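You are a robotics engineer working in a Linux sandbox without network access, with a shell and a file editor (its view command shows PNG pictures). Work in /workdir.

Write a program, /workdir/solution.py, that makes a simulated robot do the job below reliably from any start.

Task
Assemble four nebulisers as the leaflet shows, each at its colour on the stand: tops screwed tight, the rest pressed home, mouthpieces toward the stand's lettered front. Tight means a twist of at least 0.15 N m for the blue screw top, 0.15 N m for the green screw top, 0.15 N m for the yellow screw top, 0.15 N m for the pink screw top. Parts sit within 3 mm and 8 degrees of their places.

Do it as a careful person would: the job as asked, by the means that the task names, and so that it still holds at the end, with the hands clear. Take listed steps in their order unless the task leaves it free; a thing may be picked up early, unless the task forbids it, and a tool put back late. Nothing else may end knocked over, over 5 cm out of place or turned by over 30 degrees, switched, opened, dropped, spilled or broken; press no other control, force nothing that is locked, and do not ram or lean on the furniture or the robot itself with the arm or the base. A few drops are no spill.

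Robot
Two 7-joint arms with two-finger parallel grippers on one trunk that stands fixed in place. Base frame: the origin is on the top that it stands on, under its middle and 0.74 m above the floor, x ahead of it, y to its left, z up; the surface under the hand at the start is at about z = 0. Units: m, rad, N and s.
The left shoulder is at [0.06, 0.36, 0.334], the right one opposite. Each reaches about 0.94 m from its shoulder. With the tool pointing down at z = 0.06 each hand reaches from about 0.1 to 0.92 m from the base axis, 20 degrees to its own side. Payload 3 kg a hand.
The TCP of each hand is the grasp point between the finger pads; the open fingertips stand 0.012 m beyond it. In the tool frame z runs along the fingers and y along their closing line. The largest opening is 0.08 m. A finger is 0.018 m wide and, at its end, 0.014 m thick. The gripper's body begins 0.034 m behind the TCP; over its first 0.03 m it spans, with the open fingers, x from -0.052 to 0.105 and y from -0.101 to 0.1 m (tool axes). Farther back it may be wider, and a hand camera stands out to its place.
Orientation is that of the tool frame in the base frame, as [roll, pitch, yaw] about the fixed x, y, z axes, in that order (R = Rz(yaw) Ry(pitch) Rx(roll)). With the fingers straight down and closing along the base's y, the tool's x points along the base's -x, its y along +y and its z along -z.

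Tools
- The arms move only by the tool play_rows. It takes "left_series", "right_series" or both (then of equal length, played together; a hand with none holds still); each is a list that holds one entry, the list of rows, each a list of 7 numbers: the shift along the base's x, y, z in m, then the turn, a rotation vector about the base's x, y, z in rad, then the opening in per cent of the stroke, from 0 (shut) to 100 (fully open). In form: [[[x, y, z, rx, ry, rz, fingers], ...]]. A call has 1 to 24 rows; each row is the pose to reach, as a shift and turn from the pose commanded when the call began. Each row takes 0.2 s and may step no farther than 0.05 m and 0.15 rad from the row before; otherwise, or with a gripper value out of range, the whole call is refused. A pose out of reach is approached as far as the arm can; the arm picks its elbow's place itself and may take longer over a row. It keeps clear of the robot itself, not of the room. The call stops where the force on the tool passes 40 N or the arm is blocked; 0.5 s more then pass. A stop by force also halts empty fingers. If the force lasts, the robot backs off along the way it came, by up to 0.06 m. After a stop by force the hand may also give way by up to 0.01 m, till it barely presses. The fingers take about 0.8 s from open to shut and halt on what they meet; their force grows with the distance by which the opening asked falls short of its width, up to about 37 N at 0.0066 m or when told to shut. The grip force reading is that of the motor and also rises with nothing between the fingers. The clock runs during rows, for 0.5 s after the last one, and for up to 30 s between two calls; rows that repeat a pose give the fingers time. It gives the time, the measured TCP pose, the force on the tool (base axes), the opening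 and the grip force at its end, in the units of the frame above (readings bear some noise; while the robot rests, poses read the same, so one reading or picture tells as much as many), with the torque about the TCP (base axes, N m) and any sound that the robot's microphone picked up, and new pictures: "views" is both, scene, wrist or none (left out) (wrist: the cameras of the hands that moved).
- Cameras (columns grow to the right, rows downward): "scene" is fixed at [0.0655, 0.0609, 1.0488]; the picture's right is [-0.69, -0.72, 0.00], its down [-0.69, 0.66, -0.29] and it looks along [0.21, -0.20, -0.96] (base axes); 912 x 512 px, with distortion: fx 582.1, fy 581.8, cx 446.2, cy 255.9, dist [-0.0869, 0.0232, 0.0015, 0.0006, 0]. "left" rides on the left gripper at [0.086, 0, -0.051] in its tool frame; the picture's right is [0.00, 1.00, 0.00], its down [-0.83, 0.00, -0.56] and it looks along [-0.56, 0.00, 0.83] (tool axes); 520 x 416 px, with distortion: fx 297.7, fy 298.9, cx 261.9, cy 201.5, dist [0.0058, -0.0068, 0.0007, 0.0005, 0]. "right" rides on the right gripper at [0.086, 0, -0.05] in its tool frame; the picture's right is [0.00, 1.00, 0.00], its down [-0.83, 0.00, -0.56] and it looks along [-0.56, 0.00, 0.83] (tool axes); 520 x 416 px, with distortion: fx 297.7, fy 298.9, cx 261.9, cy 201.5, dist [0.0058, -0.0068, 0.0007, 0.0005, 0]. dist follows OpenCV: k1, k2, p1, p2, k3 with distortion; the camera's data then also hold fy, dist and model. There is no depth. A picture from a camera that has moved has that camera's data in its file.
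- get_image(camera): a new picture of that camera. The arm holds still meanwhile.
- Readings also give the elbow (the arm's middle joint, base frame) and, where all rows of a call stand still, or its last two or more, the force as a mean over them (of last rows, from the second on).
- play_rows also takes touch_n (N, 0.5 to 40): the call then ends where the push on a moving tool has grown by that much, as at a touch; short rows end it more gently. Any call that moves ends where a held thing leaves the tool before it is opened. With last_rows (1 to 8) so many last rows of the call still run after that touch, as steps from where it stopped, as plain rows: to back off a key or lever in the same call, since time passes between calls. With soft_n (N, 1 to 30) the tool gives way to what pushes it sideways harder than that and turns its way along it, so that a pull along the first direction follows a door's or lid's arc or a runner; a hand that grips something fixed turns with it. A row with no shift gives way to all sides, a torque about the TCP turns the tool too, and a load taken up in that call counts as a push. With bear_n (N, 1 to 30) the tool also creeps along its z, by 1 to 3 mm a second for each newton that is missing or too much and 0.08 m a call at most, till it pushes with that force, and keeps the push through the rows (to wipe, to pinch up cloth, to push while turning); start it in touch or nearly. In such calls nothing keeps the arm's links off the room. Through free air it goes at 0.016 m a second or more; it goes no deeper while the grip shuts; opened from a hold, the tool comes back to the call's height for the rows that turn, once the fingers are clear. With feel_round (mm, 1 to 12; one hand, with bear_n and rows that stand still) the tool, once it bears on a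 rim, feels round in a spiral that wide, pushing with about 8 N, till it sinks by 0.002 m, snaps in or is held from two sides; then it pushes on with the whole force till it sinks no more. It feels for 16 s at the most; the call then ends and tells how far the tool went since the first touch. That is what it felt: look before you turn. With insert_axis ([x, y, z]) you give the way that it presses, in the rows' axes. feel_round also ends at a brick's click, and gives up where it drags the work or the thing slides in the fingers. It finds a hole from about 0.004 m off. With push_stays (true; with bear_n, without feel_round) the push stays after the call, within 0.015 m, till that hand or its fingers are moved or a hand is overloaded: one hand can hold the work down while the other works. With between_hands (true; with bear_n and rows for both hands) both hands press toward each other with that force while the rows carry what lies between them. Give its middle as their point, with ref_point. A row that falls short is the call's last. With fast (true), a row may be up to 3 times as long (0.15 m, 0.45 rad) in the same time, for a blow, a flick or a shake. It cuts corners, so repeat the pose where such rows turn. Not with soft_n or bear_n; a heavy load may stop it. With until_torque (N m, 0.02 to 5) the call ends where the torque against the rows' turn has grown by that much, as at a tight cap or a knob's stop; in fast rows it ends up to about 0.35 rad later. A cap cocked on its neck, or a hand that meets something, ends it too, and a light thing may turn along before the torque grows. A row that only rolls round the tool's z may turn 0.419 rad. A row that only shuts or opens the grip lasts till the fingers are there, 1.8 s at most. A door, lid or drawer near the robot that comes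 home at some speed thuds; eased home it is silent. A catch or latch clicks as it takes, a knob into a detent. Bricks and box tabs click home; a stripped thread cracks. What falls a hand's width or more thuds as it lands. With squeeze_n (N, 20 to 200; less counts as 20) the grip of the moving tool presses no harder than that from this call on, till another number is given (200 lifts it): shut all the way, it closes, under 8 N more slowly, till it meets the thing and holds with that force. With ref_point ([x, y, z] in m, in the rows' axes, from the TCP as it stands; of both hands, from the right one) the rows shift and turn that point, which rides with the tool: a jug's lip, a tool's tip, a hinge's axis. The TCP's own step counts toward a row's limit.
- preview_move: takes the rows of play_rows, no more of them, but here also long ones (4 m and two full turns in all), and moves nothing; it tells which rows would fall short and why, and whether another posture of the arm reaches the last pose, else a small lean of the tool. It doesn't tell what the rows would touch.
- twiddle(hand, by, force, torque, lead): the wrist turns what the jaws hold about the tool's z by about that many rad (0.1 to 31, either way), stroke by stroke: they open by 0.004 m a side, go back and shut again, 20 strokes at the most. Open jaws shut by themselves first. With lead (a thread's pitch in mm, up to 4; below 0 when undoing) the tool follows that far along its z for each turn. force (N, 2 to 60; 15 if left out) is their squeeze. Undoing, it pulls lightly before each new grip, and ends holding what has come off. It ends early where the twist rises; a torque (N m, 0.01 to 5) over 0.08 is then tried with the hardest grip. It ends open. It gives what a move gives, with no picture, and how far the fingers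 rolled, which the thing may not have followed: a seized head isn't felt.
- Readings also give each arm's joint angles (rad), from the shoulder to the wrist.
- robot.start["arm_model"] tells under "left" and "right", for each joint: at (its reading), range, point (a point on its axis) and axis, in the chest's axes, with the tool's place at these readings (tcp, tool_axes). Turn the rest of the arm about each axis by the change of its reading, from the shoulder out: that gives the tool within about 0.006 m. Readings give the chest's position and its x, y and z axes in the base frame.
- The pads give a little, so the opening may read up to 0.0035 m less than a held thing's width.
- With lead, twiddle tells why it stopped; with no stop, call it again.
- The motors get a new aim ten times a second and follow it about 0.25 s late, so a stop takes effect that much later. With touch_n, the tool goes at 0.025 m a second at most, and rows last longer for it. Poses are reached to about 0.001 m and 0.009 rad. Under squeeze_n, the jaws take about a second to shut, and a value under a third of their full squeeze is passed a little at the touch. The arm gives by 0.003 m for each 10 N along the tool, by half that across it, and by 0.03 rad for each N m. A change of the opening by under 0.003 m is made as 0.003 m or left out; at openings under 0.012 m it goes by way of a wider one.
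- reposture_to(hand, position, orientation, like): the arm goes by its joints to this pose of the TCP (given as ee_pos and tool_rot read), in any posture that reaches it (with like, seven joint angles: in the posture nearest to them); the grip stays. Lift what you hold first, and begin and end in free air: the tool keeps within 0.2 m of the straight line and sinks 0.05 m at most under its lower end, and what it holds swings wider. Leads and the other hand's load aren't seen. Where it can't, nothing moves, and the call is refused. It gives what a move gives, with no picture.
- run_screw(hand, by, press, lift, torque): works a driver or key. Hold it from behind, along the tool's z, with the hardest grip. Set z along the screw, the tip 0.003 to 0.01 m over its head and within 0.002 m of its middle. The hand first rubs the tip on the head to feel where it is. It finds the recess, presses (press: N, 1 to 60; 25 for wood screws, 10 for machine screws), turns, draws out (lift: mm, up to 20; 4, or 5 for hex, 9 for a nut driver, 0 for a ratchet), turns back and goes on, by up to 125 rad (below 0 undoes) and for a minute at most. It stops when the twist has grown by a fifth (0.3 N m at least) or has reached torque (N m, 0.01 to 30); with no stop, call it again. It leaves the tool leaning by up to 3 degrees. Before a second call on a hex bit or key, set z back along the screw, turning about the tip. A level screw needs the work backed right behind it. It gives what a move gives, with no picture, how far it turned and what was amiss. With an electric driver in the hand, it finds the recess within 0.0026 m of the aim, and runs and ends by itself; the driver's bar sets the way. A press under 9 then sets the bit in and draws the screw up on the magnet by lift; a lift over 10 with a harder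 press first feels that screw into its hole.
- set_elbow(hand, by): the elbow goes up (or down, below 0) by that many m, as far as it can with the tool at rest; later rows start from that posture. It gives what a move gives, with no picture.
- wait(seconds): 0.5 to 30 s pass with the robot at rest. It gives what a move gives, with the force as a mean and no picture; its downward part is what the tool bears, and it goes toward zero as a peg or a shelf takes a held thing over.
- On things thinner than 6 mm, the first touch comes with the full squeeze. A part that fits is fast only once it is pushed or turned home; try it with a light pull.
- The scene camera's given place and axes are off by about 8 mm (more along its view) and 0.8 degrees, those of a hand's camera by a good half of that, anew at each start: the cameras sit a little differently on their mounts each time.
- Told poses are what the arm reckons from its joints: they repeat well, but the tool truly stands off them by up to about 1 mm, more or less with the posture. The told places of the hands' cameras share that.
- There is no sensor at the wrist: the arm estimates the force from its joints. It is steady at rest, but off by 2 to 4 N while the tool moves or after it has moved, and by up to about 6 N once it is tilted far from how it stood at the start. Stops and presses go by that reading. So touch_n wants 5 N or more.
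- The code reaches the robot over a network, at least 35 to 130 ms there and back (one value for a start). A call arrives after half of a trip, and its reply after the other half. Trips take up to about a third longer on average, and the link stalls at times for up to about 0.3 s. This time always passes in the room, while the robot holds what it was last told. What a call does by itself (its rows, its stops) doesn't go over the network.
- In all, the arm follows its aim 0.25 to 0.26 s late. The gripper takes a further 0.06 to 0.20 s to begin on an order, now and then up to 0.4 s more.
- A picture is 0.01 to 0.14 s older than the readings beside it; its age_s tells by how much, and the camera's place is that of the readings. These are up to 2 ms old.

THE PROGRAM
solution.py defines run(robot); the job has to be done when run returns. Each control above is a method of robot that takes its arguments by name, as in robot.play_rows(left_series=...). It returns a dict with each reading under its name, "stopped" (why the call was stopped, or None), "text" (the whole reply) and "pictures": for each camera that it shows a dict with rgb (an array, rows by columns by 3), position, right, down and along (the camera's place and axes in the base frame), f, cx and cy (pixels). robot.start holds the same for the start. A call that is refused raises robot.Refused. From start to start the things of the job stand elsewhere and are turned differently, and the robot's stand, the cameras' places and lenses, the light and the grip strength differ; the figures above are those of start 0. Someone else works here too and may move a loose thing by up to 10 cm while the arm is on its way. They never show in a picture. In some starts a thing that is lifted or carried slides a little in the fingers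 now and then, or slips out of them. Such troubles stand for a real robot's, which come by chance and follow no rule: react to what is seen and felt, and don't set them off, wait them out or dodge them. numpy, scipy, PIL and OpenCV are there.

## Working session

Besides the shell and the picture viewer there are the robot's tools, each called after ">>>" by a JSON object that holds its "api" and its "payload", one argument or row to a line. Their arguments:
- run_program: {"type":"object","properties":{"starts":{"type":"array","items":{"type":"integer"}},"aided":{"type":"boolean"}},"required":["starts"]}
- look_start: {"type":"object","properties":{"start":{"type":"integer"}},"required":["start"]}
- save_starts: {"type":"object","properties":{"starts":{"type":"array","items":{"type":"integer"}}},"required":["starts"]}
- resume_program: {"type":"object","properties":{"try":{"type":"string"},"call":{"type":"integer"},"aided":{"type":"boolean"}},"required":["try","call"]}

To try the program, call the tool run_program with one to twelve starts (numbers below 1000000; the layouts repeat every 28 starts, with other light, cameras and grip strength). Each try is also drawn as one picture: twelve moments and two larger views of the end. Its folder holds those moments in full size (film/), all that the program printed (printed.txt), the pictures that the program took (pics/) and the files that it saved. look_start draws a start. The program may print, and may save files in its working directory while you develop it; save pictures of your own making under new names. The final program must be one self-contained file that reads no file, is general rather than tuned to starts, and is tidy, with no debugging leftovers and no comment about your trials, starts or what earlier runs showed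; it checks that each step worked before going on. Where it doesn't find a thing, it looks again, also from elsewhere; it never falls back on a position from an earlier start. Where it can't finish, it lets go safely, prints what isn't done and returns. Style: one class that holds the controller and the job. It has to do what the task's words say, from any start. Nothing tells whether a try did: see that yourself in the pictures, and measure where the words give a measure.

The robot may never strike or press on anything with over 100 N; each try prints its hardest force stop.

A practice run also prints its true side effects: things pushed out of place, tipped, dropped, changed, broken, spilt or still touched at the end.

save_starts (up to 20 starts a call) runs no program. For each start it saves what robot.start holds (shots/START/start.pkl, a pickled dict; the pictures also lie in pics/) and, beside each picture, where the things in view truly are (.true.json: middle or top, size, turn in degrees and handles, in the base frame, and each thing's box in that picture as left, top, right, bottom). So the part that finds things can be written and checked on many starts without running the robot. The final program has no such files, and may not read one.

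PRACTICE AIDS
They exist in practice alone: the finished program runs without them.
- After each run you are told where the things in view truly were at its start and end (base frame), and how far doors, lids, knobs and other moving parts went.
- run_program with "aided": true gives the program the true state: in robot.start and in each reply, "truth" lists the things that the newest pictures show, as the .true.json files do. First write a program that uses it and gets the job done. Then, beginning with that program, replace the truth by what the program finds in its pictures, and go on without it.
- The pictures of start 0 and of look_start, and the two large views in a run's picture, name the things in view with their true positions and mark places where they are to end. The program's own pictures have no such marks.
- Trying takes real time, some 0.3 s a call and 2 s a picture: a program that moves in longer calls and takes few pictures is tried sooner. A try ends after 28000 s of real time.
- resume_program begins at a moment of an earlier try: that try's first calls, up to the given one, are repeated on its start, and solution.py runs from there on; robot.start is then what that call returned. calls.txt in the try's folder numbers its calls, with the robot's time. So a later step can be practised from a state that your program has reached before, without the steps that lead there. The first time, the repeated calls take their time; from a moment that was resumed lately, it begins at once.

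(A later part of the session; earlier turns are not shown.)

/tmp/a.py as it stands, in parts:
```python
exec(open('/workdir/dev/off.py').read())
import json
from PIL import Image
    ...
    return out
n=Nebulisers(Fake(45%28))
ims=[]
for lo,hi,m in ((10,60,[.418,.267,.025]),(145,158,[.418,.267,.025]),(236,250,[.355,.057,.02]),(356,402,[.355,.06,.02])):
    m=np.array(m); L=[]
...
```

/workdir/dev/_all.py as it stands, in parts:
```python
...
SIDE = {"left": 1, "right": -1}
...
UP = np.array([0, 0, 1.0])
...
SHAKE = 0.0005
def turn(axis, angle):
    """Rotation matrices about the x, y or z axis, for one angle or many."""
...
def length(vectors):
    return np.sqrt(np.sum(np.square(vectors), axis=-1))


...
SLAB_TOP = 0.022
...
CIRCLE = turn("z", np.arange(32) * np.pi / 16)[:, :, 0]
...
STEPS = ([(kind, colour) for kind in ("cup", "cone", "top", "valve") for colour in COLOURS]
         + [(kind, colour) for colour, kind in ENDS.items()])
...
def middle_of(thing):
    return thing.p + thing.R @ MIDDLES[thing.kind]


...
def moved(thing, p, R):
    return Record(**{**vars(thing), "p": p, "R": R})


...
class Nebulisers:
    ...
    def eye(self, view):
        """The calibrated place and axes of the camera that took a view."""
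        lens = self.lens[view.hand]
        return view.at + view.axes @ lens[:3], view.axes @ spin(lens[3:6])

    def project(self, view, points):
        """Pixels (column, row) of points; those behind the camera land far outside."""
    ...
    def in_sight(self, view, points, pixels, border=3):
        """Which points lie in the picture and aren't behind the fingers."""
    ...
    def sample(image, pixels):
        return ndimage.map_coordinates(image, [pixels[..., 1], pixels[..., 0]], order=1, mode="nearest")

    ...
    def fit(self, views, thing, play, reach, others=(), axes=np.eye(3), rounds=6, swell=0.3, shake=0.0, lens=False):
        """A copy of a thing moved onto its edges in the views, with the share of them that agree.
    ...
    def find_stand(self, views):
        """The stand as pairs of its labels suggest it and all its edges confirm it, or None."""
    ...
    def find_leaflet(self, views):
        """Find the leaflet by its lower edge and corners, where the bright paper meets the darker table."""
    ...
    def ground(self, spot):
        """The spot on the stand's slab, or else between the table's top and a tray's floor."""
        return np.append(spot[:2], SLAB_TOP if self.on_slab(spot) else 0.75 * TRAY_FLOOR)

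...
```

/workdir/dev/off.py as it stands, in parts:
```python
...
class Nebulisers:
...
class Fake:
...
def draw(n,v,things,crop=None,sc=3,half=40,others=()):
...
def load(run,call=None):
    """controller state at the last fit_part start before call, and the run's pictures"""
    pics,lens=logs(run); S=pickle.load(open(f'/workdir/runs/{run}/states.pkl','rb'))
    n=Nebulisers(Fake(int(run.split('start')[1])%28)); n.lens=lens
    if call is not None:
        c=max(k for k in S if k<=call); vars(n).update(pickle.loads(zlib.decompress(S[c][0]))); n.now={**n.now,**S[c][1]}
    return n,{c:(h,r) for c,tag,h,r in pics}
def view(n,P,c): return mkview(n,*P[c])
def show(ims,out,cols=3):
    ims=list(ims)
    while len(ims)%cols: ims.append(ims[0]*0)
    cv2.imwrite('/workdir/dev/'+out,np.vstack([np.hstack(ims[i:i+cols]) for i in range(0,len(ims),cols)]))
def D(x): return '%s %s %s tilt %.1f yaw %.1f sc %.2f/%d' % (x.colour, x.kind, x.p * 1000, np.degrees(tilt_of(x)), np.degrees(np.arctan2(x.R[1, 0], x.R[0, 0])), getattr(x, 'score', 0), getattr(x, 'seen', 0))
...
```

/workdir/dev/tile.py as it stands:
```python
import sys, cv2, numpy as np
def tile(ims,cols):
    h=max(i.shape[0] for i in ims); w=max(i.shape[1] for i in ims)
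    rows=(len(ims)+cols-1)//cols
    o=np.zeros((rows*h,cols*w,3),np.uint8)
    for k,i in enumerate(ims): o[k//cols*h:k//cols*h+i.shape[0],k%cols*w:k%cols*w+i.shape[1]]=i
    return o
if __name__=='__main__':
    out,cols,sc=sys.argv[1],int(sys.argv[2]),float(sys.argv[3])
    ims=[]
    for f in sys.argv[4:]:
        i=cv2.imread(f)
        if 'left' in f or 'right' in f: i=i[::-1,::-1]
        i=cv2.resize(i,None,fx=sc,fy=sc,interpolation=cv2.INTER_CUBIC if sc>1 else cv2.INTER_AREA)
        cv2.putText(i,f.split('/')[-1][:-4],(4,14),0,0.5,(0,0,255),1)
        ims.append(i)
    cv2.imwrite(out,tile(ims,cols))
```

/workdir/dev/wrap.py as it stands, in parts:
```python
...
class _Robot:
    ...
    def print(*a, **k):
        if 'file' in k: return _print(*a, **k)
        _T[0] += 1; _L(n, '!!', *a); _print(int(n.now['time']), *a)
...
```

View /workdir/dev/a.png

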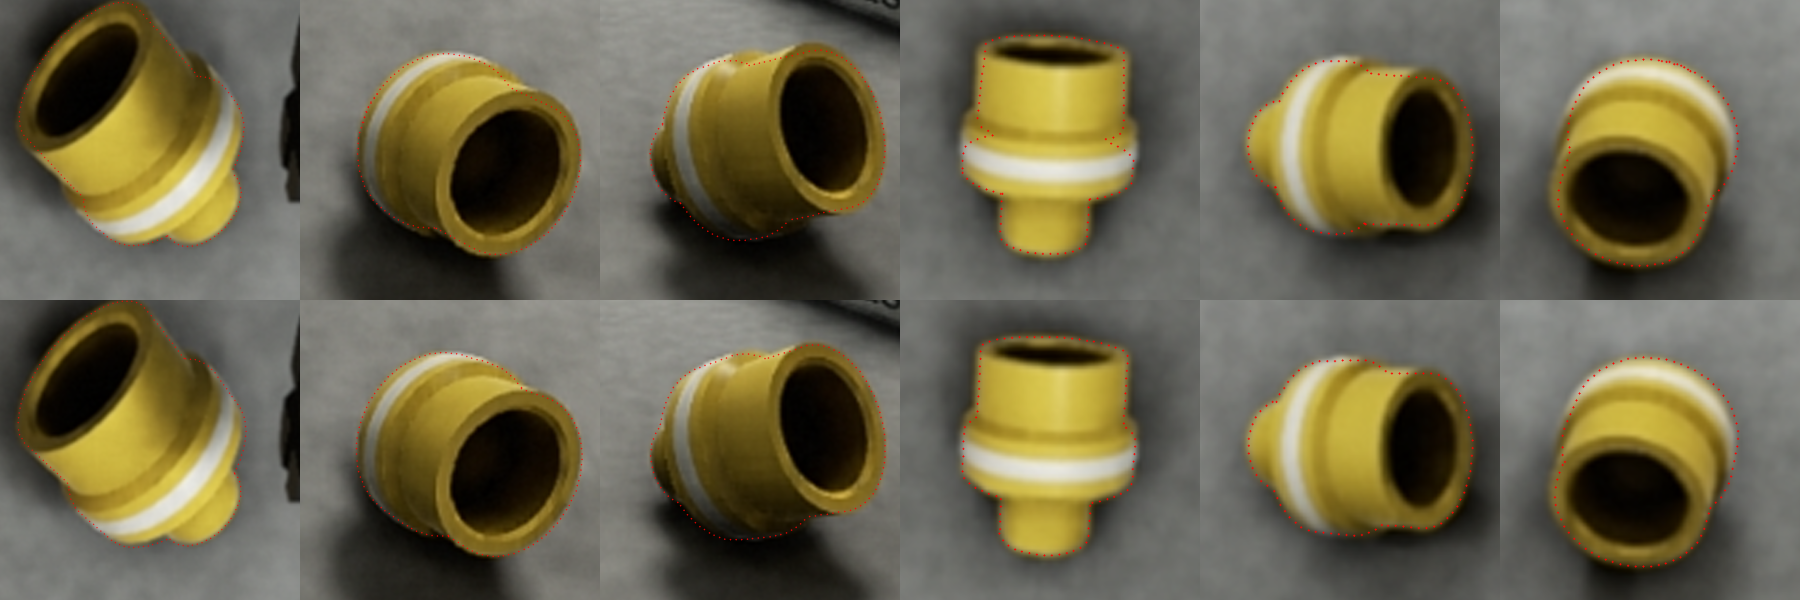

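```bash
cd /workdir && ls runs/034_start45/pics/*.png | xargs -n1 basename | tr '\n' ' ' | sed 's/.png//g; s/_left/l/g; s/_right/r/g' | cut -c1-900; python - <<'E'
s=open('/tmp/a.py').read()
i=s.index('import json'); j=s.index('n=Nebulisers')
open('/workdir/dev/off.py','a').write(s[i:j])
s=s[:i]+s[j:]
s=s.replace("((10,60,[.418,.267,.025]),(145,158,[.418,.267,.025]),(236,250,[.355,.057,.02]),(356,402,[.355,.06,.02]))","((10,165,[.418,.267,.025]),(190,232,[.335,.309,.02]),(245,262,[.355,.057,.02]),(370,420,[.355,.06,.02]))")
open('/tmp/a.py','w').write(s)
E
python /tmp/a.py
```

```text
000l 000r 000_scene 011r 014r 018r 021r 025r 034l 037l 041l 044l 048l 052l 055l 059l 063l 067l 070l 079r 083r 087r 090r 094r 098r 108l 110l 113l 124l 126l 139l 148r 150r 154r 161r 163r 171r 181l 183l 186l 202l 205l 208l 211l 214l 223r 226r 230r 233r 236r 242l 245l 248l 254l 256l 259l 266l 269l 275l 281l 283l 286l 293l 295l 314l 317l 319l 334l 336l 351l 353l 371l 373l 392l 398l 403l 406l 409l 412l 415l 423r 426r 430r 433r 436r 445l 447l 450l 456l 458l 476l 478l 494l 496l 513l 515l 529l 531l 550l 556l 560l 563l 566l 569l 572l 580r 584r 587r 590r 593r 598r 600r 603r 611r 613r 627r 629r 647r 649r 666r 668r 686r 689r 691r 709r 712r 718r 722r 725r 728r 731r 734r 742l 745l 748l 751l 754l Traceback (most recent call last):
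  File "/tmp/a.py", line 11, in <module>
    ims+=L+[L[0]*0]*(6-len(L))
            ~^^^
IndexError: list index out of range
```

View /workdir/dev/a.png

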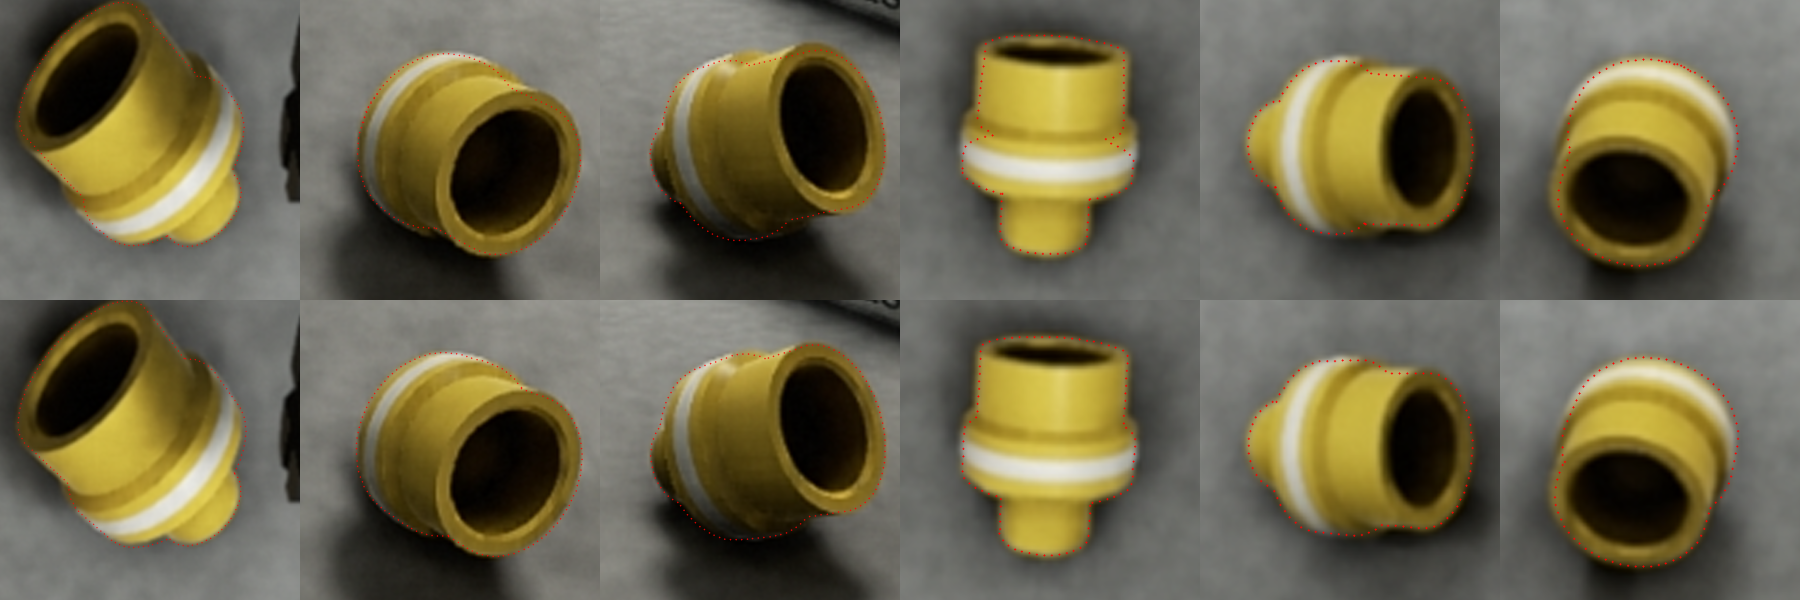

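```bash
cd /workdir && sed -i 's/(245,262,/(268,285,/; s/(370,420,/(390,450,/' /tmp/a.py && python /tmp/a.py && echo ok
```

```text
ok
```

View /workdir/dev/a.png

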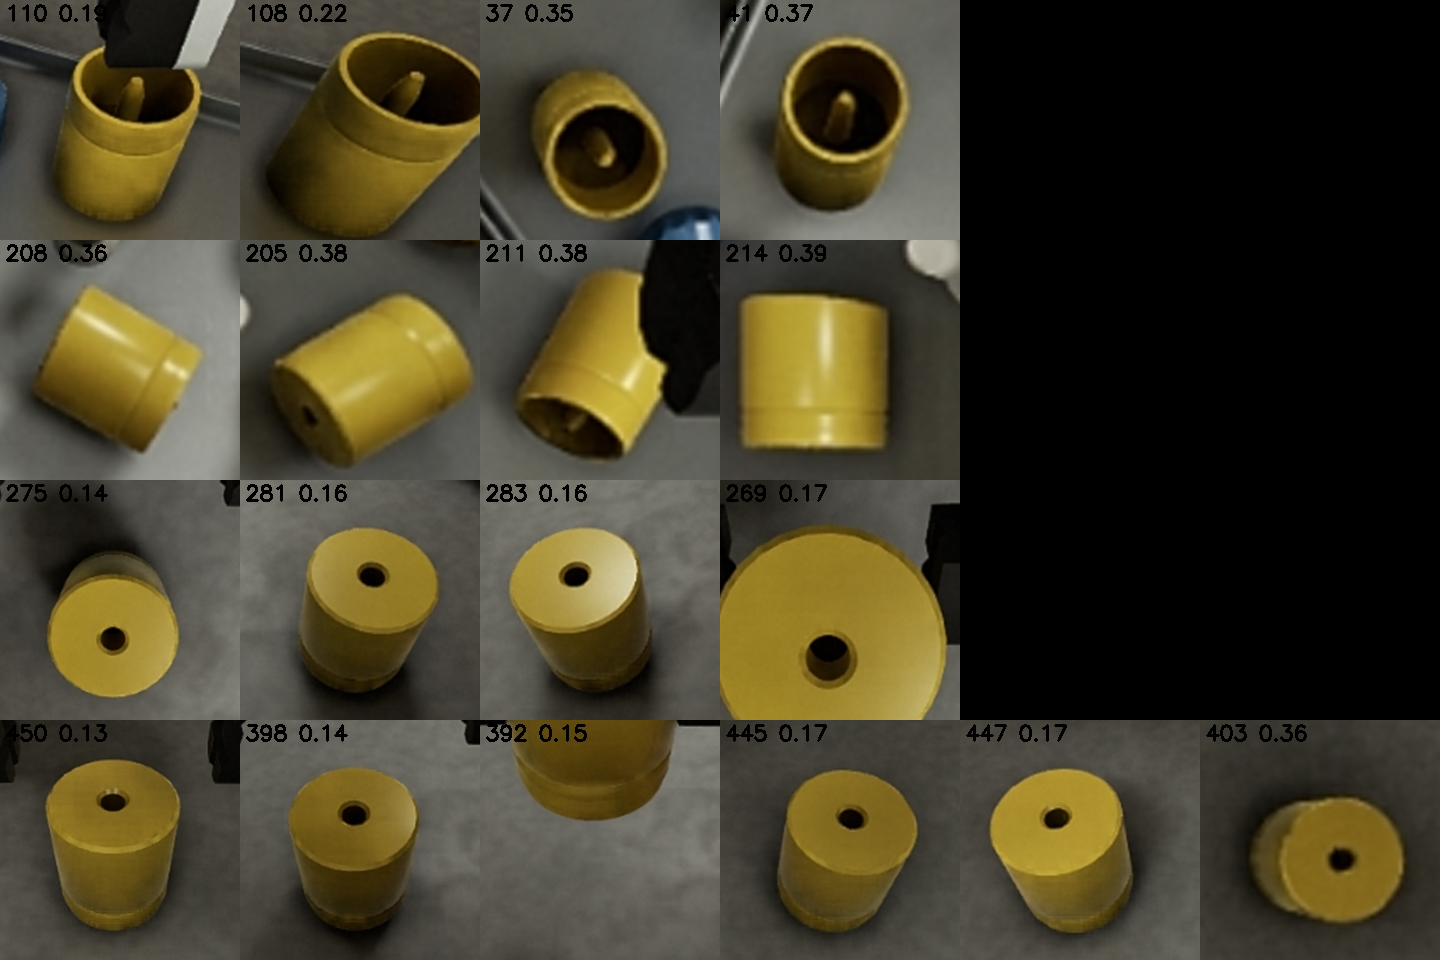

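```bash
cd /workdir && grep -h "cup \[.*tilt \(8\|9\)[0-9]\." runs/034_start{33,46,51}/trace.txt | cut -c1-170 | head -20; cat > /tmp/a.py <<'E'
exec(open('/workdir/dev/off.py').read())
def feats(n,v,cup):
    out=[]
    for height,sign in ((0,-1),(0.04,1)):
        m=cup.p+height*cup.R[:,2]
        facing=sign*cup.R[:,2]@(v.at-m)/length(v.at-m)
        pts=m+np.array([0.0008,0.007,0.011,0.016])[:,None,None]*(CIRCLE@cup.R.T)
        px=n.project(v,pts)
        if facing>0.2 and n.in_sight(v,pts.reshape(-1,3),px.reshape(-1,2)).all():
            s=np.log(n.sample(v.signals['white'],px)+5)
            out.append((sign,facing,length(v.at-m),s[0].mean()-np.percentile(s[1:3],30),np.median(s[3])-np.percentile(s[1:3],20),np.percentile(s[1:3],85)-np.percentile(s[1:3],15)))
    return out
if __name__=='__main__':
  U=[]
  for run in ('033_start28','033_start34','033_start36','033_start40','033_start42','033_start29','033_start50'):
    n,P=load(run,110)
    cups=[p for p in n.parts if p.kind=='cup']
    for c in sorted(P):
        if c>240: break
        v=view(n,P,c)
        for cup in cups:
            if any(length(middle_of(cup)-t['centre'])<0.004 for t in P[c][1].get('truth',[])): U+=feats(n,v,cup)
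  U=np.array(U); 
  for k in (U[:,2]<0.22,U[:,2]>0.22): print(k.sum()); print(np.percentile(U[k],[0,2,10,50,90,100],axis=0))
  n=Nebulisers(Fake(45%28))
  def case(run,lo,hi,col,p,R):
    V=list(rawviews(run,lo,hi,n).values()); cup=Record(kind='cup',colour=col,p=np.array(p),R=R)
    print(run,lo)
    for v in V:
        f=n.fit([v],cup,[.004,.004,.001,0,0,.1],0.006)
        if f.score>0.5:
            for x in feats(n,v,f): print('  ',np.array(x))
  case('034_start45',270,290,'yellow',[.355,.057,0],np.eye(3))
  case('034_start45',395,452,'yellow',[.355,.06,0],np.eye(3))
  case('034_start45',200,260,'yellow',[.3531,.2984,.021],turn('z',np.arctan2(20.6,-35.3))@turn('y',np.pi/2))
  case('034_start31',200,400,'green',[.392,-.3955,.021],turn('z',np.arctan2(-37,-18.6))@turn('y',np.pi/2))
E
python /tmp/a.py
```

```text
 178  254.1   doubts [[404, -236, 21]] ['green cup [ 423.9 -235.    20.9] tilt 89.5 yaw -96.5 sc 0.94/279']
 190  286.6   doubts [[272, -175, 29], [404, -236, 21]] ['green mouthpiece [ 279.1 -175.4    3. ] tilt 0.0 yaw -91.2 sc 0.63/470', 'green cup [ 424.  -235.2   21. ] tilt 
 198  313.1   refit off 1.6 green cup [ 425.2 -235.3   21.7] tilt 88.7 yaw -143.4 sc 0.94/120 truth-est [-1.1 -0.1 -0.2] z [0.003, 0.041] yaw -88.0 tilt 90
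 200  314.3   refit off 0.2 green cup [ 425.1 -235.2   21.9] tilt 88.9 yaw -140.7 sc 0.93/120 truth-est [-1.  -0.2 -0.3] z [0.003, 0.041] yaw -88.0 tilt 90
 202  319.3   grip True green cup [-24.4   0.    3.1] tilt 90.9 yaw -47.2 sc 0.98/466 w 0.0351
 212  334.7   refit off 3.1 green cup [252.8 -67.   19.2] tilt 88.2 yaw -170.0 sc 0.96/120 truth-est [ 0.6 -0.1 -1.8] z [0.0, 0.036] yaw -120.0 tilt 90
 220  354.7   refit off 1.9 green cup [253.8 -67.7  17.9] tilt 88.7 yaw -144.7 sc 0.94/120 truth-est [-0.5  0.5 -0.4] z [0.0, 0.036] yaw -120.0 tilt 90
 222  355.9   refit off 0.3 green cup [254.  -67.9  17.6] tilt 88.3 yaw -153.1 sc 0.90/120 truth-est [-0.6  0.7 -0.2] z [0.0, 0.036] yaw -120.0 tilt 90
58
[[1.   0.46 0.11 0.76 1.15 0.39]
 [1.   0.54 0.11 0.82 1.21 0.4 ]
 [1.   0.65 0.11 1.06 1.41 0.59]
 [1.   0.76 0.15 1.51 1.98 0.9 ]
 [1.   0.88 0.2  2.01 2.52 1.2 ]
 [1.   0.94 0.22 2.77 2.92 1.43]]
93
[[1.   0.34 0.22 0.14 0.8  0.37]
 [1.   0.36 0.23 0.66 1.33 0.42]
 [1.   0.77 0.32 1.12 1.46 0.62]
 [1.   0.89 0.35 1.67 2.1  1.03]
 [1.   0.97 0.4  2.48 2.68 1.41]
 [1.   1.   0.42 2.68 2.99 1.65]]
034_start45 270
   [ 1.    0.93  0.12 -2.21  0.04  0.08]
   [ 1.    0.78  0.14 -2.62  0.05  0.1 ]
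   [ 1.    0.78  0.14 -2.92  0.05  0.26]
   [ 1.    0.67  0.11 -2.01  0.33  0.55]
034_start45 395
   [ 1.    0.78  0.12 -2.46  0.12  0.19]
   [ 1.    0.95  0.34 -2.2   0.03  0.04]
   [ 1.    0.93  0.35 -2.51  0.02  0.02]
   [ 1.    0.88  0.37 -2.21  0.02  0.02]
   [ 1.    0.91  0.35 -2.17  0.01  0.05]
   [ 1.    0.79  0.14 -2.23  0.08  0.06]
   [ 1.    0.79  0.15 -1.93  0.03  0.03]
   [ 1.    0.67  0.11 -1.76  0.09  0.07]
034_start45 200
   [-1.    0.33  0.37 -0.67  0.31  0.3 ]
   [1.   0.37 0.37 0.89 1.08 0.7 ]
   [-1.    0.76  0.14 -1.46  0.14  0.29]
   [-1.    0.76  0.14 -1.57  0.25  0.32]
   [-1.    0.86  0.09 -0.98  0.07  0.29]
034_start31 200
   [1.   0.24 0.21 0.96 1.06 0.97]
   [-1.    0.21  0.21  0.19  0.42  0.23]
   [1.   0.22 0.22 0.42 0.65 0.4 ]
   [1.   0.24 0.21 0.9  0.99 0.83]
   [-1.    0.2   0.22 -0.03  0.33  0.27]
   [-1.    0.33  0.36 -0.37  0.41  0.25]
   [1.   0.21 0.22 0.68 0.58 0.3 ]
   [1.   0.23 0.21 0.78 1.07 0.83]
   [-1.    0.21  0.22 -0.17  0.38  0.34]
```

```bash
cd /workdir && for s in 37 47 51 33; do echo == $s; grep -A14 "DROP.*cone" runs/034_start$s/trace.txt | cut -c1-260;  ls runs/034_start$s/pics/*.png | xargs -n1 basename | tr '\n' ' ' | sed 's/.png//g; s/_left/l/g; s/_right/r/g' | rev | cut -c1-420 | rev; echo; done
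```

```text
== 37
 381  548.9 DROP over white cone [227.8  39.7 105.5] tilt 0.2 yaw -128.1 sc 0.84/119
 384  553.1 !! yellow cone: a part slipped out of the fingers
 421  596.8   doubts [[461, -299, 22], [492, 78, 13], [408, -14, 31]] ['white cone [ 459.8 -299.3   41.3] tilt 176.3 yaw 178.6 sc 0.56/77']
 458  676.1   doubts [[463, -293, 13], [492, 72, 13], [440, 390, 22]] ['white cone [ 462.6 -312.2   13.9] tilt 93.6 yaw -131.2 sc 0.53/298']
 458  676.1 stock cpu 47 None stand [284.1  36.3  22.5] tilt 0.0 yaw 172.0 sc 0.74/1472 bay 0.480 0.048 missing [] ymas:0.95 ytop:0.92 btop:0.91 pmas:0.90 pval:0.86 gtop:0.84 bval:0.82 ptop:0.81 gval:0.79 yval:0.78 bmou:0.78 gmou:0.75 wcon:0.67 wcon:0.53(93)
 458  676.1 == cone yellow
 458  676.1   way way right lean 0.00 cost 2.3+1.5 take [ 355.4 -354.6   41. ] put [246.9  41.5  79.5] 
 466  708.3   refit off 0.7 white cone [ 355.5 -354.2    3.5] tilt 0.0 yaw 0.0 sc 0.83/82 truth-est [-0.5 -0.8  0.5] z [0.004, 0.042] yaw -90.0 tilt 0
 468  709.5   refit off 0.5 white cone [ 355.7 -354.2    3.1] tilt 0.0 yaw 0.0 sc 0.83/114 truth-est [-0.7 -0.8  0.9] z [0.004, 0.042] yaw -90.0 tilt 0
 474  716.8   grip True white cone [ 0.6 -0.1 38. ] tilt 179.8 yaw -149.7 sc 0.67/271 w 0.0123
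 478  721.1   in_hand px 3.3 sc 0.89/118 mid [ 0.6 -0.1 19. ] -> [ 0.8  0.6 19.9] tilt 0.2 -> 0.8 truth (array([ 1.4,  0.2, 18.1]), 0)
 478  721.1   sight_stand True None stand [283.4  35.5  22.1] tilt 0.0 yaw 172.0 sc 0.71/495
 480  722.3   in_hand px 2.0 sc 0.89/118 mid [ 0.6 -0.1 19. ] -> [ 0.8  0.5 19.1] tilt 0.1 -> 0.6 truth (array([ 1.7, -0.2, 17.4]), 0)
 480  722.3   sight_stand True None stand [283.6  35.7  22.3] tilt 0.0 yaw 172.1 sc 0.70/430
 480  722.3   sight_stand True None stand [283.5  35.6  22.3] tilt 0.0 yaw 172.0 sc 0.70/924

== 47
 338  510.4 DROP tilt white cone [ 226.8 -379.5   84.3] tilt 38.5 yaw 3.4 sc 0.72/192
 341  514.7 !! pink cone: a part slipped out of the fingers
 378  561.6   doubts [[262, -86, 32], [361, -144, 13], [262, -379, 14]] ['white cone [243.2 -86.   35. ] tilt 100.4 yaw -167.1 sc 0.55/104']
 410  632.4   doubts [[161, -18, 29], [297, -86, 32], [468, -163, 13], [362, -144, 12]] ['green mouthpiece [165.9 -12.5   3. ] tilt 0.0 yaw -43.1 sc 0.51/389']
 444  696.1   doubts [[161, -18, 29], [463, -295, 14], [501, 88, 13], [468, -162, 13]] ['green mouthpiece [165.8 -12.3   3. ] tilt 0.0 yaw -40.3 sc 0.50/399', 'white cone [ 463.  -276.3   13.7] tilt 90.0 yaw -176.3 sc 0.58/224']
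 494  800.0   doubts [[464, -294, 12], [501, 78, 14], [467, 411, 22]] ['white cone [ 463.7 -312.8   14. ] tilt 96.8 yaw -111.2 sc 0.52/370']
 494  800.0 stock cpu 103 None stand [280.1  61.8  21.7] tilt 0.0 yaw -88.5 sc 0.74/2555 bay 0.489 0.060 missing [] pmas:0.97 btop:0.91 gmou:0.91 ymas:0.89 ptop:0.89 gval:0.88 yval:0.85 pval:0.84 ytop:0.81 gtop:0.81 bmou:0.78 bval:0.78 wcon:0.52(96)
 494  800.0 == cone pink
 494  800.0   way None 
 494  800.0   way None 
 494  800.0 !! pink cone: the part is out of reach
 531  870.4   doubts [[461, -165, 12], [464, 404, 23], [462, -286, 12]] ['white cone [ 459.3 -146.1   14. ] tilt 95.8 yaw 111.0 sc 0.57/142']
 570  953.5   doubts [[465, -293, 12], [312, 20, 31], [261, -86, 32]] []
 604 1018.5   doubts [[310, 24, 32], [464, 398, 13], [465, -293, 12]] []
 614       other posture [-0.58, 0.0, 0.47, 2.57, 0.06, 0.8, 0.15] [-0.06, 0.0, -0.04, 2.56, 0.07, 0.8, 0.14]

== 51
 497  754.5 DROP tilt white cone [ 236.8 -383.3   85. ] tilt 41.1 yaw -8.0 sc 0.85/185
 500  758.9 !! yellow cone: a part slipped out of the fingers
 538  808.5   doubts [[448, 331, 13], [409, -1, 35], [493, 73, 12]] ['white cone [448.9 349.6  13.9] tilt 94.2 yaw 62.4 sc 0.62/186']
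 578  890.9   doubts [[327, 221, 22], [430, -175, 23], [493, 72, 13], [467, -162, 12], [449, 337, 14]] ['green valve [326.6 221.1   3. ] tilt 0.0 yaw 0.0 sc 0.64/299', 'blue valve [ 430.1 -174.9    3. ] tilt 0.0 yaw -0.0 sc 0.64/315']
 612  954.5   doubts [[468, -291, 13], [467, -162, 12], [449, 332, 12]] []
 646 1035.9   doubts [[327, 222, 22], [267, 349, 23], [355, -176, 23], [249, 293, 29], [466, -290, 12], [467, -159, 14], [238, 204, 13]] ['green valve [327.3 221.8   3. ] tilt 0.0 yaw -0.0 sc 0.65/336', 'yellow top [266.9 349.    3. ] tilt 0.0 yaw 0.0 sc 0.64/

== 33
 460  683.7 DROP over white cone [ 258.5 -156.1  106.1] tilt 0.2 yaw 69.7 sc 0.83/153
 463  688.3 !! pink cone: a part slipped out of the fingers
 499  730.0   doubts [[463, -397, 12], [445, 308, 12], [435, -248, 14]] ['white cone [ 462.5 -416.    14.4] tilt 97.8 yaw -74.6 sc 0.56/137']
 535  801.5   doubts [[497, 60, 13], [446, 312, 12], [310, -13, 33]] []
 570  863.9   doubts [[257, 239, 29], [257, 152, 12], [309, -13, 32], [279, -196, 33]] ['blue mouthpiece [264.9 239.7   3. ] tilt 0.0 yaw -85.1 sc 0.65/309']
 596       other posture [0.08, 0.02, 0.85, 2.49, 0.08, 0.86, 0.27] [0.43, 0.01, 0.5, 2.49, 0.09, 0.86, 0.26]
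 614  961.0   doubts [[280, -199, 31], [463, -410, 12], [451, 313, 12]] ['white cone [ 261.3 -197.1   33. ] tilt 96.1 yaw -162.9 sc 0.51/314']
 614  961.0 stock cpu 97 None stand [276.9 -48.2  21.4] tilt 0.0 yaw -95.5 sc 0.74/2513 bay 0.489 -0.063 missing [] pmas:0.94 ymas:0.89 gmou:0.87 pval:0.86 gtop:0.84 yval:0.83 bval:0.81 bmou:0.81 ptop:0.80 gval:0.79 btop:0.78 ytop:0.74 wcon:0.51(96)
 614  961.0 == cone pink
 614  961.0   way None 
 614  961.0   way None 
 614  961.0 !! pink cone: the part is out of reach
 651 1030.2   doubts [[121, -141, 13], [446, 308, 13], [463, -396, 12]] ['white cone [ 139.2 -147.3   13.9] tilt 94.0 yaw -36.1 sc 0.58/182']
 691 1124.2   doubts [[124, -143, 12], [463, -395, 12], [446, 313, 12]] ['white cone [ 106.3 -135.2   14. ] tilt 95.1 yaw -179.9 sc 0.90/344']
 691 1124.2 stock cpu 86 None stand [276.9 -47.2  22.1] tilt 0.0 yaw -95.4 sc 0.75/1462 bay 0.483 -0.063 missing [] ymas:0.93 pmas:0.93 gmou:0.90 ptop:0.85 bval:0.82 yval:0.82 gtop:0.81 pval:0.78 gval:0.76 ytop:0.74 btop:0.70 bmou:0.69 wcon:0.90(95)
bash: rev: command not found
bash: rev: command not found
bash: rev: command not found
bash: rev: command not found
bash: rev: command not found
bash: rev: command not found
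bash: rev: command not found
bash: rev: command not found
```

```bash
cd /workdir && cat > /tmp/a.py <<'E'
exec(open('/workdir/dev/off.py').read())
n=Nebulisers(Fake(47%28))
for run,lo,hi in (('034_start47',375,430),('034_start51',545,600)):
    V=rawviews(run,lo,hi,n); print(list(V))
    ims=[]
    for c,v in list(V.items())[:12]:
        im=np.ascontiguousarray(v.rgb[::-1,::-1,::-1]); cv2.putText(im,str(c),(5,20),0,0.7,(0,0,255),2); ims.append(cv2.resize(im,None,fx=.9,fy=.9))
    show(ims,'a%s.png'%run[-2:],4)
E
python /tmp/a.py
```

```text
[376, 389, 392, 395, 398, 402, 409, 413, 416, 419, 422, 429]
[553, 556, 559, 562, 565, 572, 576, 579, 582, 586, 593, 596, 599]
```

View /workdir/dev/a47.png

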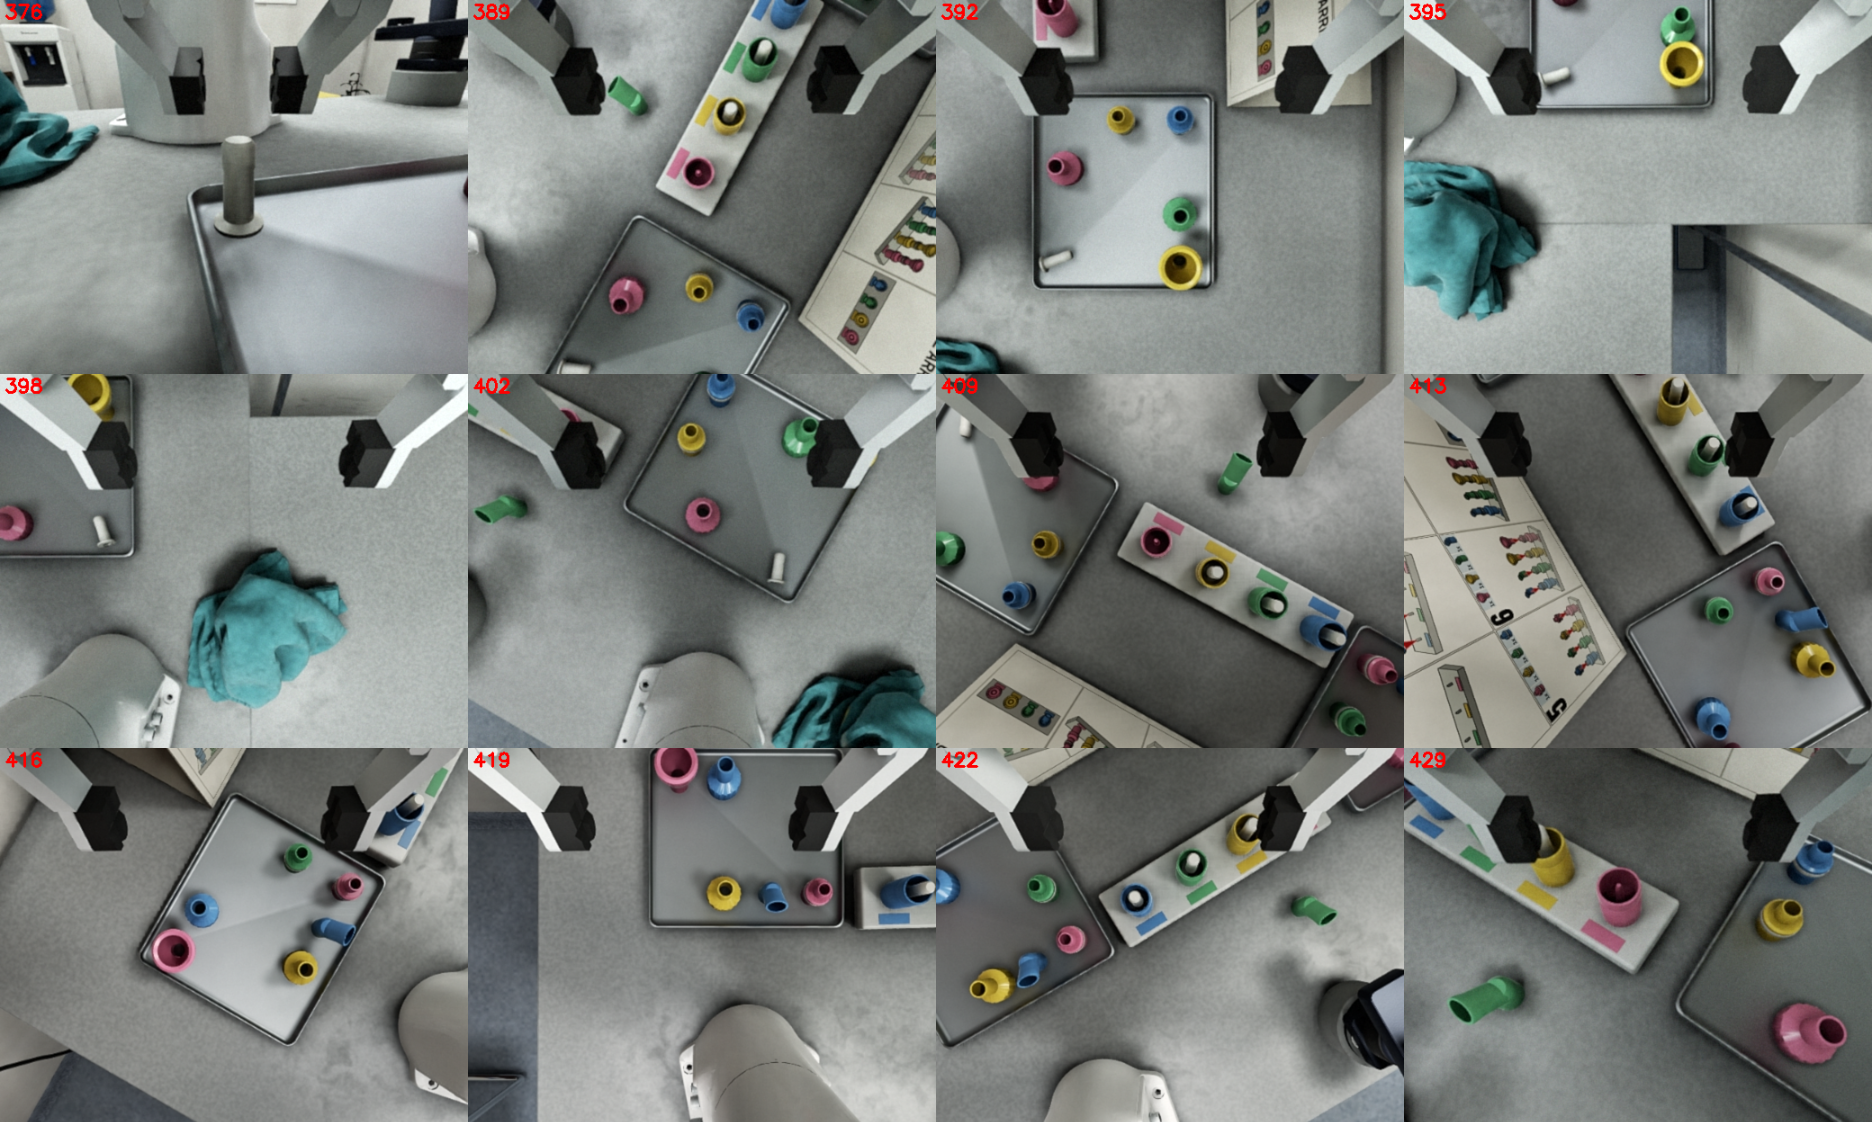

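```bash
cd /workdir && cat >> dev/off.py <<'E'
def rawstate(run,seated):
    """controller calibrated from a run's raw pictures, and all its views"""
    n=Nebulisers(Fake(int(run.split('start')[1])%28))
    V=rawviews(run,1,9999,n); first=[V[c] for c in sorted(V)][:22]
    n.stand=n.find_stand(first[:10]); n.find_leaflet(first[:10])
    for h in SIDE:
        vs=[v for v in first if v.hand==h]
        for reach in (0.014,0.002):
            s=n.fit(vs,n.stand,[0.01,0.01,0.0003,0,0,0.05],reach,rounds=8,shake=SHAKE,lens=True); n.stand=moved(s,np.append(s.p[:2],SLAB_TOP),s.R)
    n.seated=STEPS[:seated]
    return n,V
E
cat > /tmp/a.py <<'E'
exec(open('/workdir/dev/off.py').read())
for run,seated in (('034_start47',7),('034_start51',6),('034_start33',7),('034_start37',6),('034_start48',7)):
    n,V=rawstate(run,seated)
    print(run,D(n.stand),n.lens['left'][:3]*1000,n.lens['right'][:3]*1000)
    print(' '.join('%d%s%s'%(c,v.hand[0],'' if v.at[2]>0.28 and v.axes[2,2]<-0.99 else '.') for c,v in V.items() if c>360))
    for v in V.values(): v.signals={k:x.astype(np.float16) for k,x in v.signals.items()}
    n.robot=None
    pickle.dump(({k:x for k,x in vars(n).items() if k not in('now',)}),open(f'/workdir/dev/cal_{run}.pkl','wb'))
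E
python /tmp/a.py
```

```text
034_start47 None stand [281.48  61.5   22.  ] tilt 0.0 yaw -88.6 sc 1.00/1879 [-4.13 -2.25 -4.5 ] [ 1.08  2.34 -4.15]
365r. 371r. 373r. 376r. 389r 392r 395r 398r 402r 409l 413l 416l 419l 422l 429r. 432r. 435r. 438r. 441r. 444r. 448r. 452r. 456r. 461r 464r 469r 472r 478l 481l 484l 489l 492l 499r. 502r. 505r. 508r. 511r. 514r. 521l. 526l. 530l. 537r. 541r. 544r. 550r 553r 556r 559r 563r 570l 573l 576l 579l 582l 589r. 593r. 596r. 603l. 606l. 609l. 617r. 620r. 623r. 627r 630r 636r 639r 645l 648l 651l 655l 658l 661l. 664l. 667l. 670l. 673l. 677l. 684r. 687r. 690r.
034_start51 None stand [276.53  48.48  22.  ] tilt 0.0 yaw 161.7 sc 1.00/1945 [3.75 1.46 1.76] [0.11 1.89 6.73]
369l. 375l. 377l. 380l. 386l. 389l. 391l. 402l. 411r. 413r. 416r. 427r. 433r. 440r. 442r. 445r. 451r. 453r. 465r. 470r. 472r. 475r. 486r. 488r. 495r. 503l. 505l. 508l. 514l. 516l. 525l. 530l. 532l. 535l. 553l 556l 559l 562l 565l 572r 576r 579r 582r 586r 593l. 596l. 599l. 606r. 609r. 612r. 619l. 624l. 628l. 632l 635l 638l 641l 645l 652r 655r 660r 663r 668r. 671r. 674r. 678r. 682r. 685r. 692l. 695l. 699l. 704l 707l 710l 713l 716l 724r 727r 730r 733r 736r
034_start33 None stand [277.27 -47.9   22.  ] tilt 0.0 yaw -95.5 sc 0.98/2090 [-4.85  3.3  10.04] [-1.88 -1.23  7.95]
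361l 370r. 372r. 375r. 382r. 385r. 394r. 399r. 401r. 404r. 416r. 418r. 427r. 433r. 435r. 438r. 444r. 446r. 458r. 464r. 466r. 469r. 479r. 481r. 490r. 495r. 497r. 500r. 507r. 516r 519r 522r 525r 528r 536l 539l 542l 545l 548l 555r. 558r. 561r. 567l. 570l. 573l. 580r. 583r. 586r. 590r 593r 598r 601r 608l 611l 616l 619l 622l 627l. 631l. 634l. 638l. 641l. 644l. 652r. 655r. 658r. 661r. 664r. 668r. 675r 678r 681r 684r 687r 694l 697l 700l 703l 706l 714r. 718r. 722r. 729l. 732l. 735l. 742r. 745r. 748r. 754r. 756r. 767l. 769l. 775l. 777l. 779l. 789l. 795l.
034_start37 None stand [284.1  35.1  22. ] tilt 0.0 yaw 172.2 sc 1.00/1882 [-0.19  2.18  6.27] [-1.5   0.48 -5.4 ]
361r. 370r. 380l. 382l. 385l. 393l. 395l. 405l. 410l. 412l. 416l. 423l. 432l 435l 438l 442l 445l 452r 455r 458r 461r 465r 469r. 472r. 475r. 482l. 486l. 491l. 498r. 501r. 504r. 510r. 512r. 515r. 525r. 527r. 536r. 542r 545r 548r 551r 555r 562l 565l 568l 571l 575l 581r. 585r. 589r. 593r. 596r. 599r. 606l. 609l. 612l. 617l 620l 623l 626l 629l 636r 639r 644r 647r 653l. 656l. 659l. 662l. 666l. 670l. 673l. 676l.
034_start48 None stand [286.02 -12.45  22.  ] tilt 0.0 yaw -166.7 sc 1.00/1956 [-1.35 -3.69  2.09] [-2.08  0.22  2.2 ]
361r. 364r. 379r 382r 387r 390r 393r 401l 404l 407l 410l 413l 417l. 420l. 423l. 429r. 432r. 435r. 440r. 443r. 446r. 455l. 457l. 460l. 470l. 472l. 480l. 485l 488l 491l 494l 497l 505r 508r 511r 514r 518r 521r. 526r. 530r. 535l. 538l. 541l. 547r. 551r. 554r.
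```

```bash
cd /workdir && cat > /tmp/cases.py <<'E'
exec(open('/workdir/dev/off.py').read())
CASES=[('034_start47',(389,422),(0.262,-0.379)),('034_start47',(461,492),(0.262,-0.379)),('034_start47',(550,582),(0.262,-0.379)),
('034_start51',(553,586),None),('034_start51',(632,663),None),
('034_start33',(516,548),(0.279,-0.196)),('034_start33',(590,622),(0.279,-0.196)),('034_start33',(675,706),(0.124,-0.143)),
('034_start37',(432,465),(0.195,0.031)),('034_start37',(542,575),(0.195,0.031)),('034_start37',(617,647),(0.195,0.031)),
('034_start48',(379,413),(0.309,-0.506))]
def case(i):
    run,(lo,hi),at=CASES[i]
    n=Nebulisers(Fake(int(run.split('start')[1])%28)); r=n.robot
    vars(n).update(pickle.load(open(f'/workdir/dev/cal_{run}.pkl','rb'))); n.robot=r
    return n,list(rawviews(run,lo,hi,n).values()),at
E
cat > /tmp/a.py <<'E'
exec(open('/tmp/cases.py').read())
ims=[]
for i in (0,3,5,8):
    n,V,at=case(i)
    if at is None:
        show([cv2.resize(np.ascontiguousarray(v.rgb[::-1,::-1,::-1]),None,fx=.7,fy=.7) for v in V],'b.png',5); continue
    m=n.ground(np.array([*at,0]))+0.01*UP; L=[]
    for v in V:
        if n.in_sight(v,m[None],n.project(v,m[None]),15)[0]: L.append(draw(n,v,[],m,sc=3,half=45))
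    ims+=(L+[L[0]*0]*6)[:6]
show(ims,'a.png',6)
E
python /tmp/a.py
```

```text
(no output)
```

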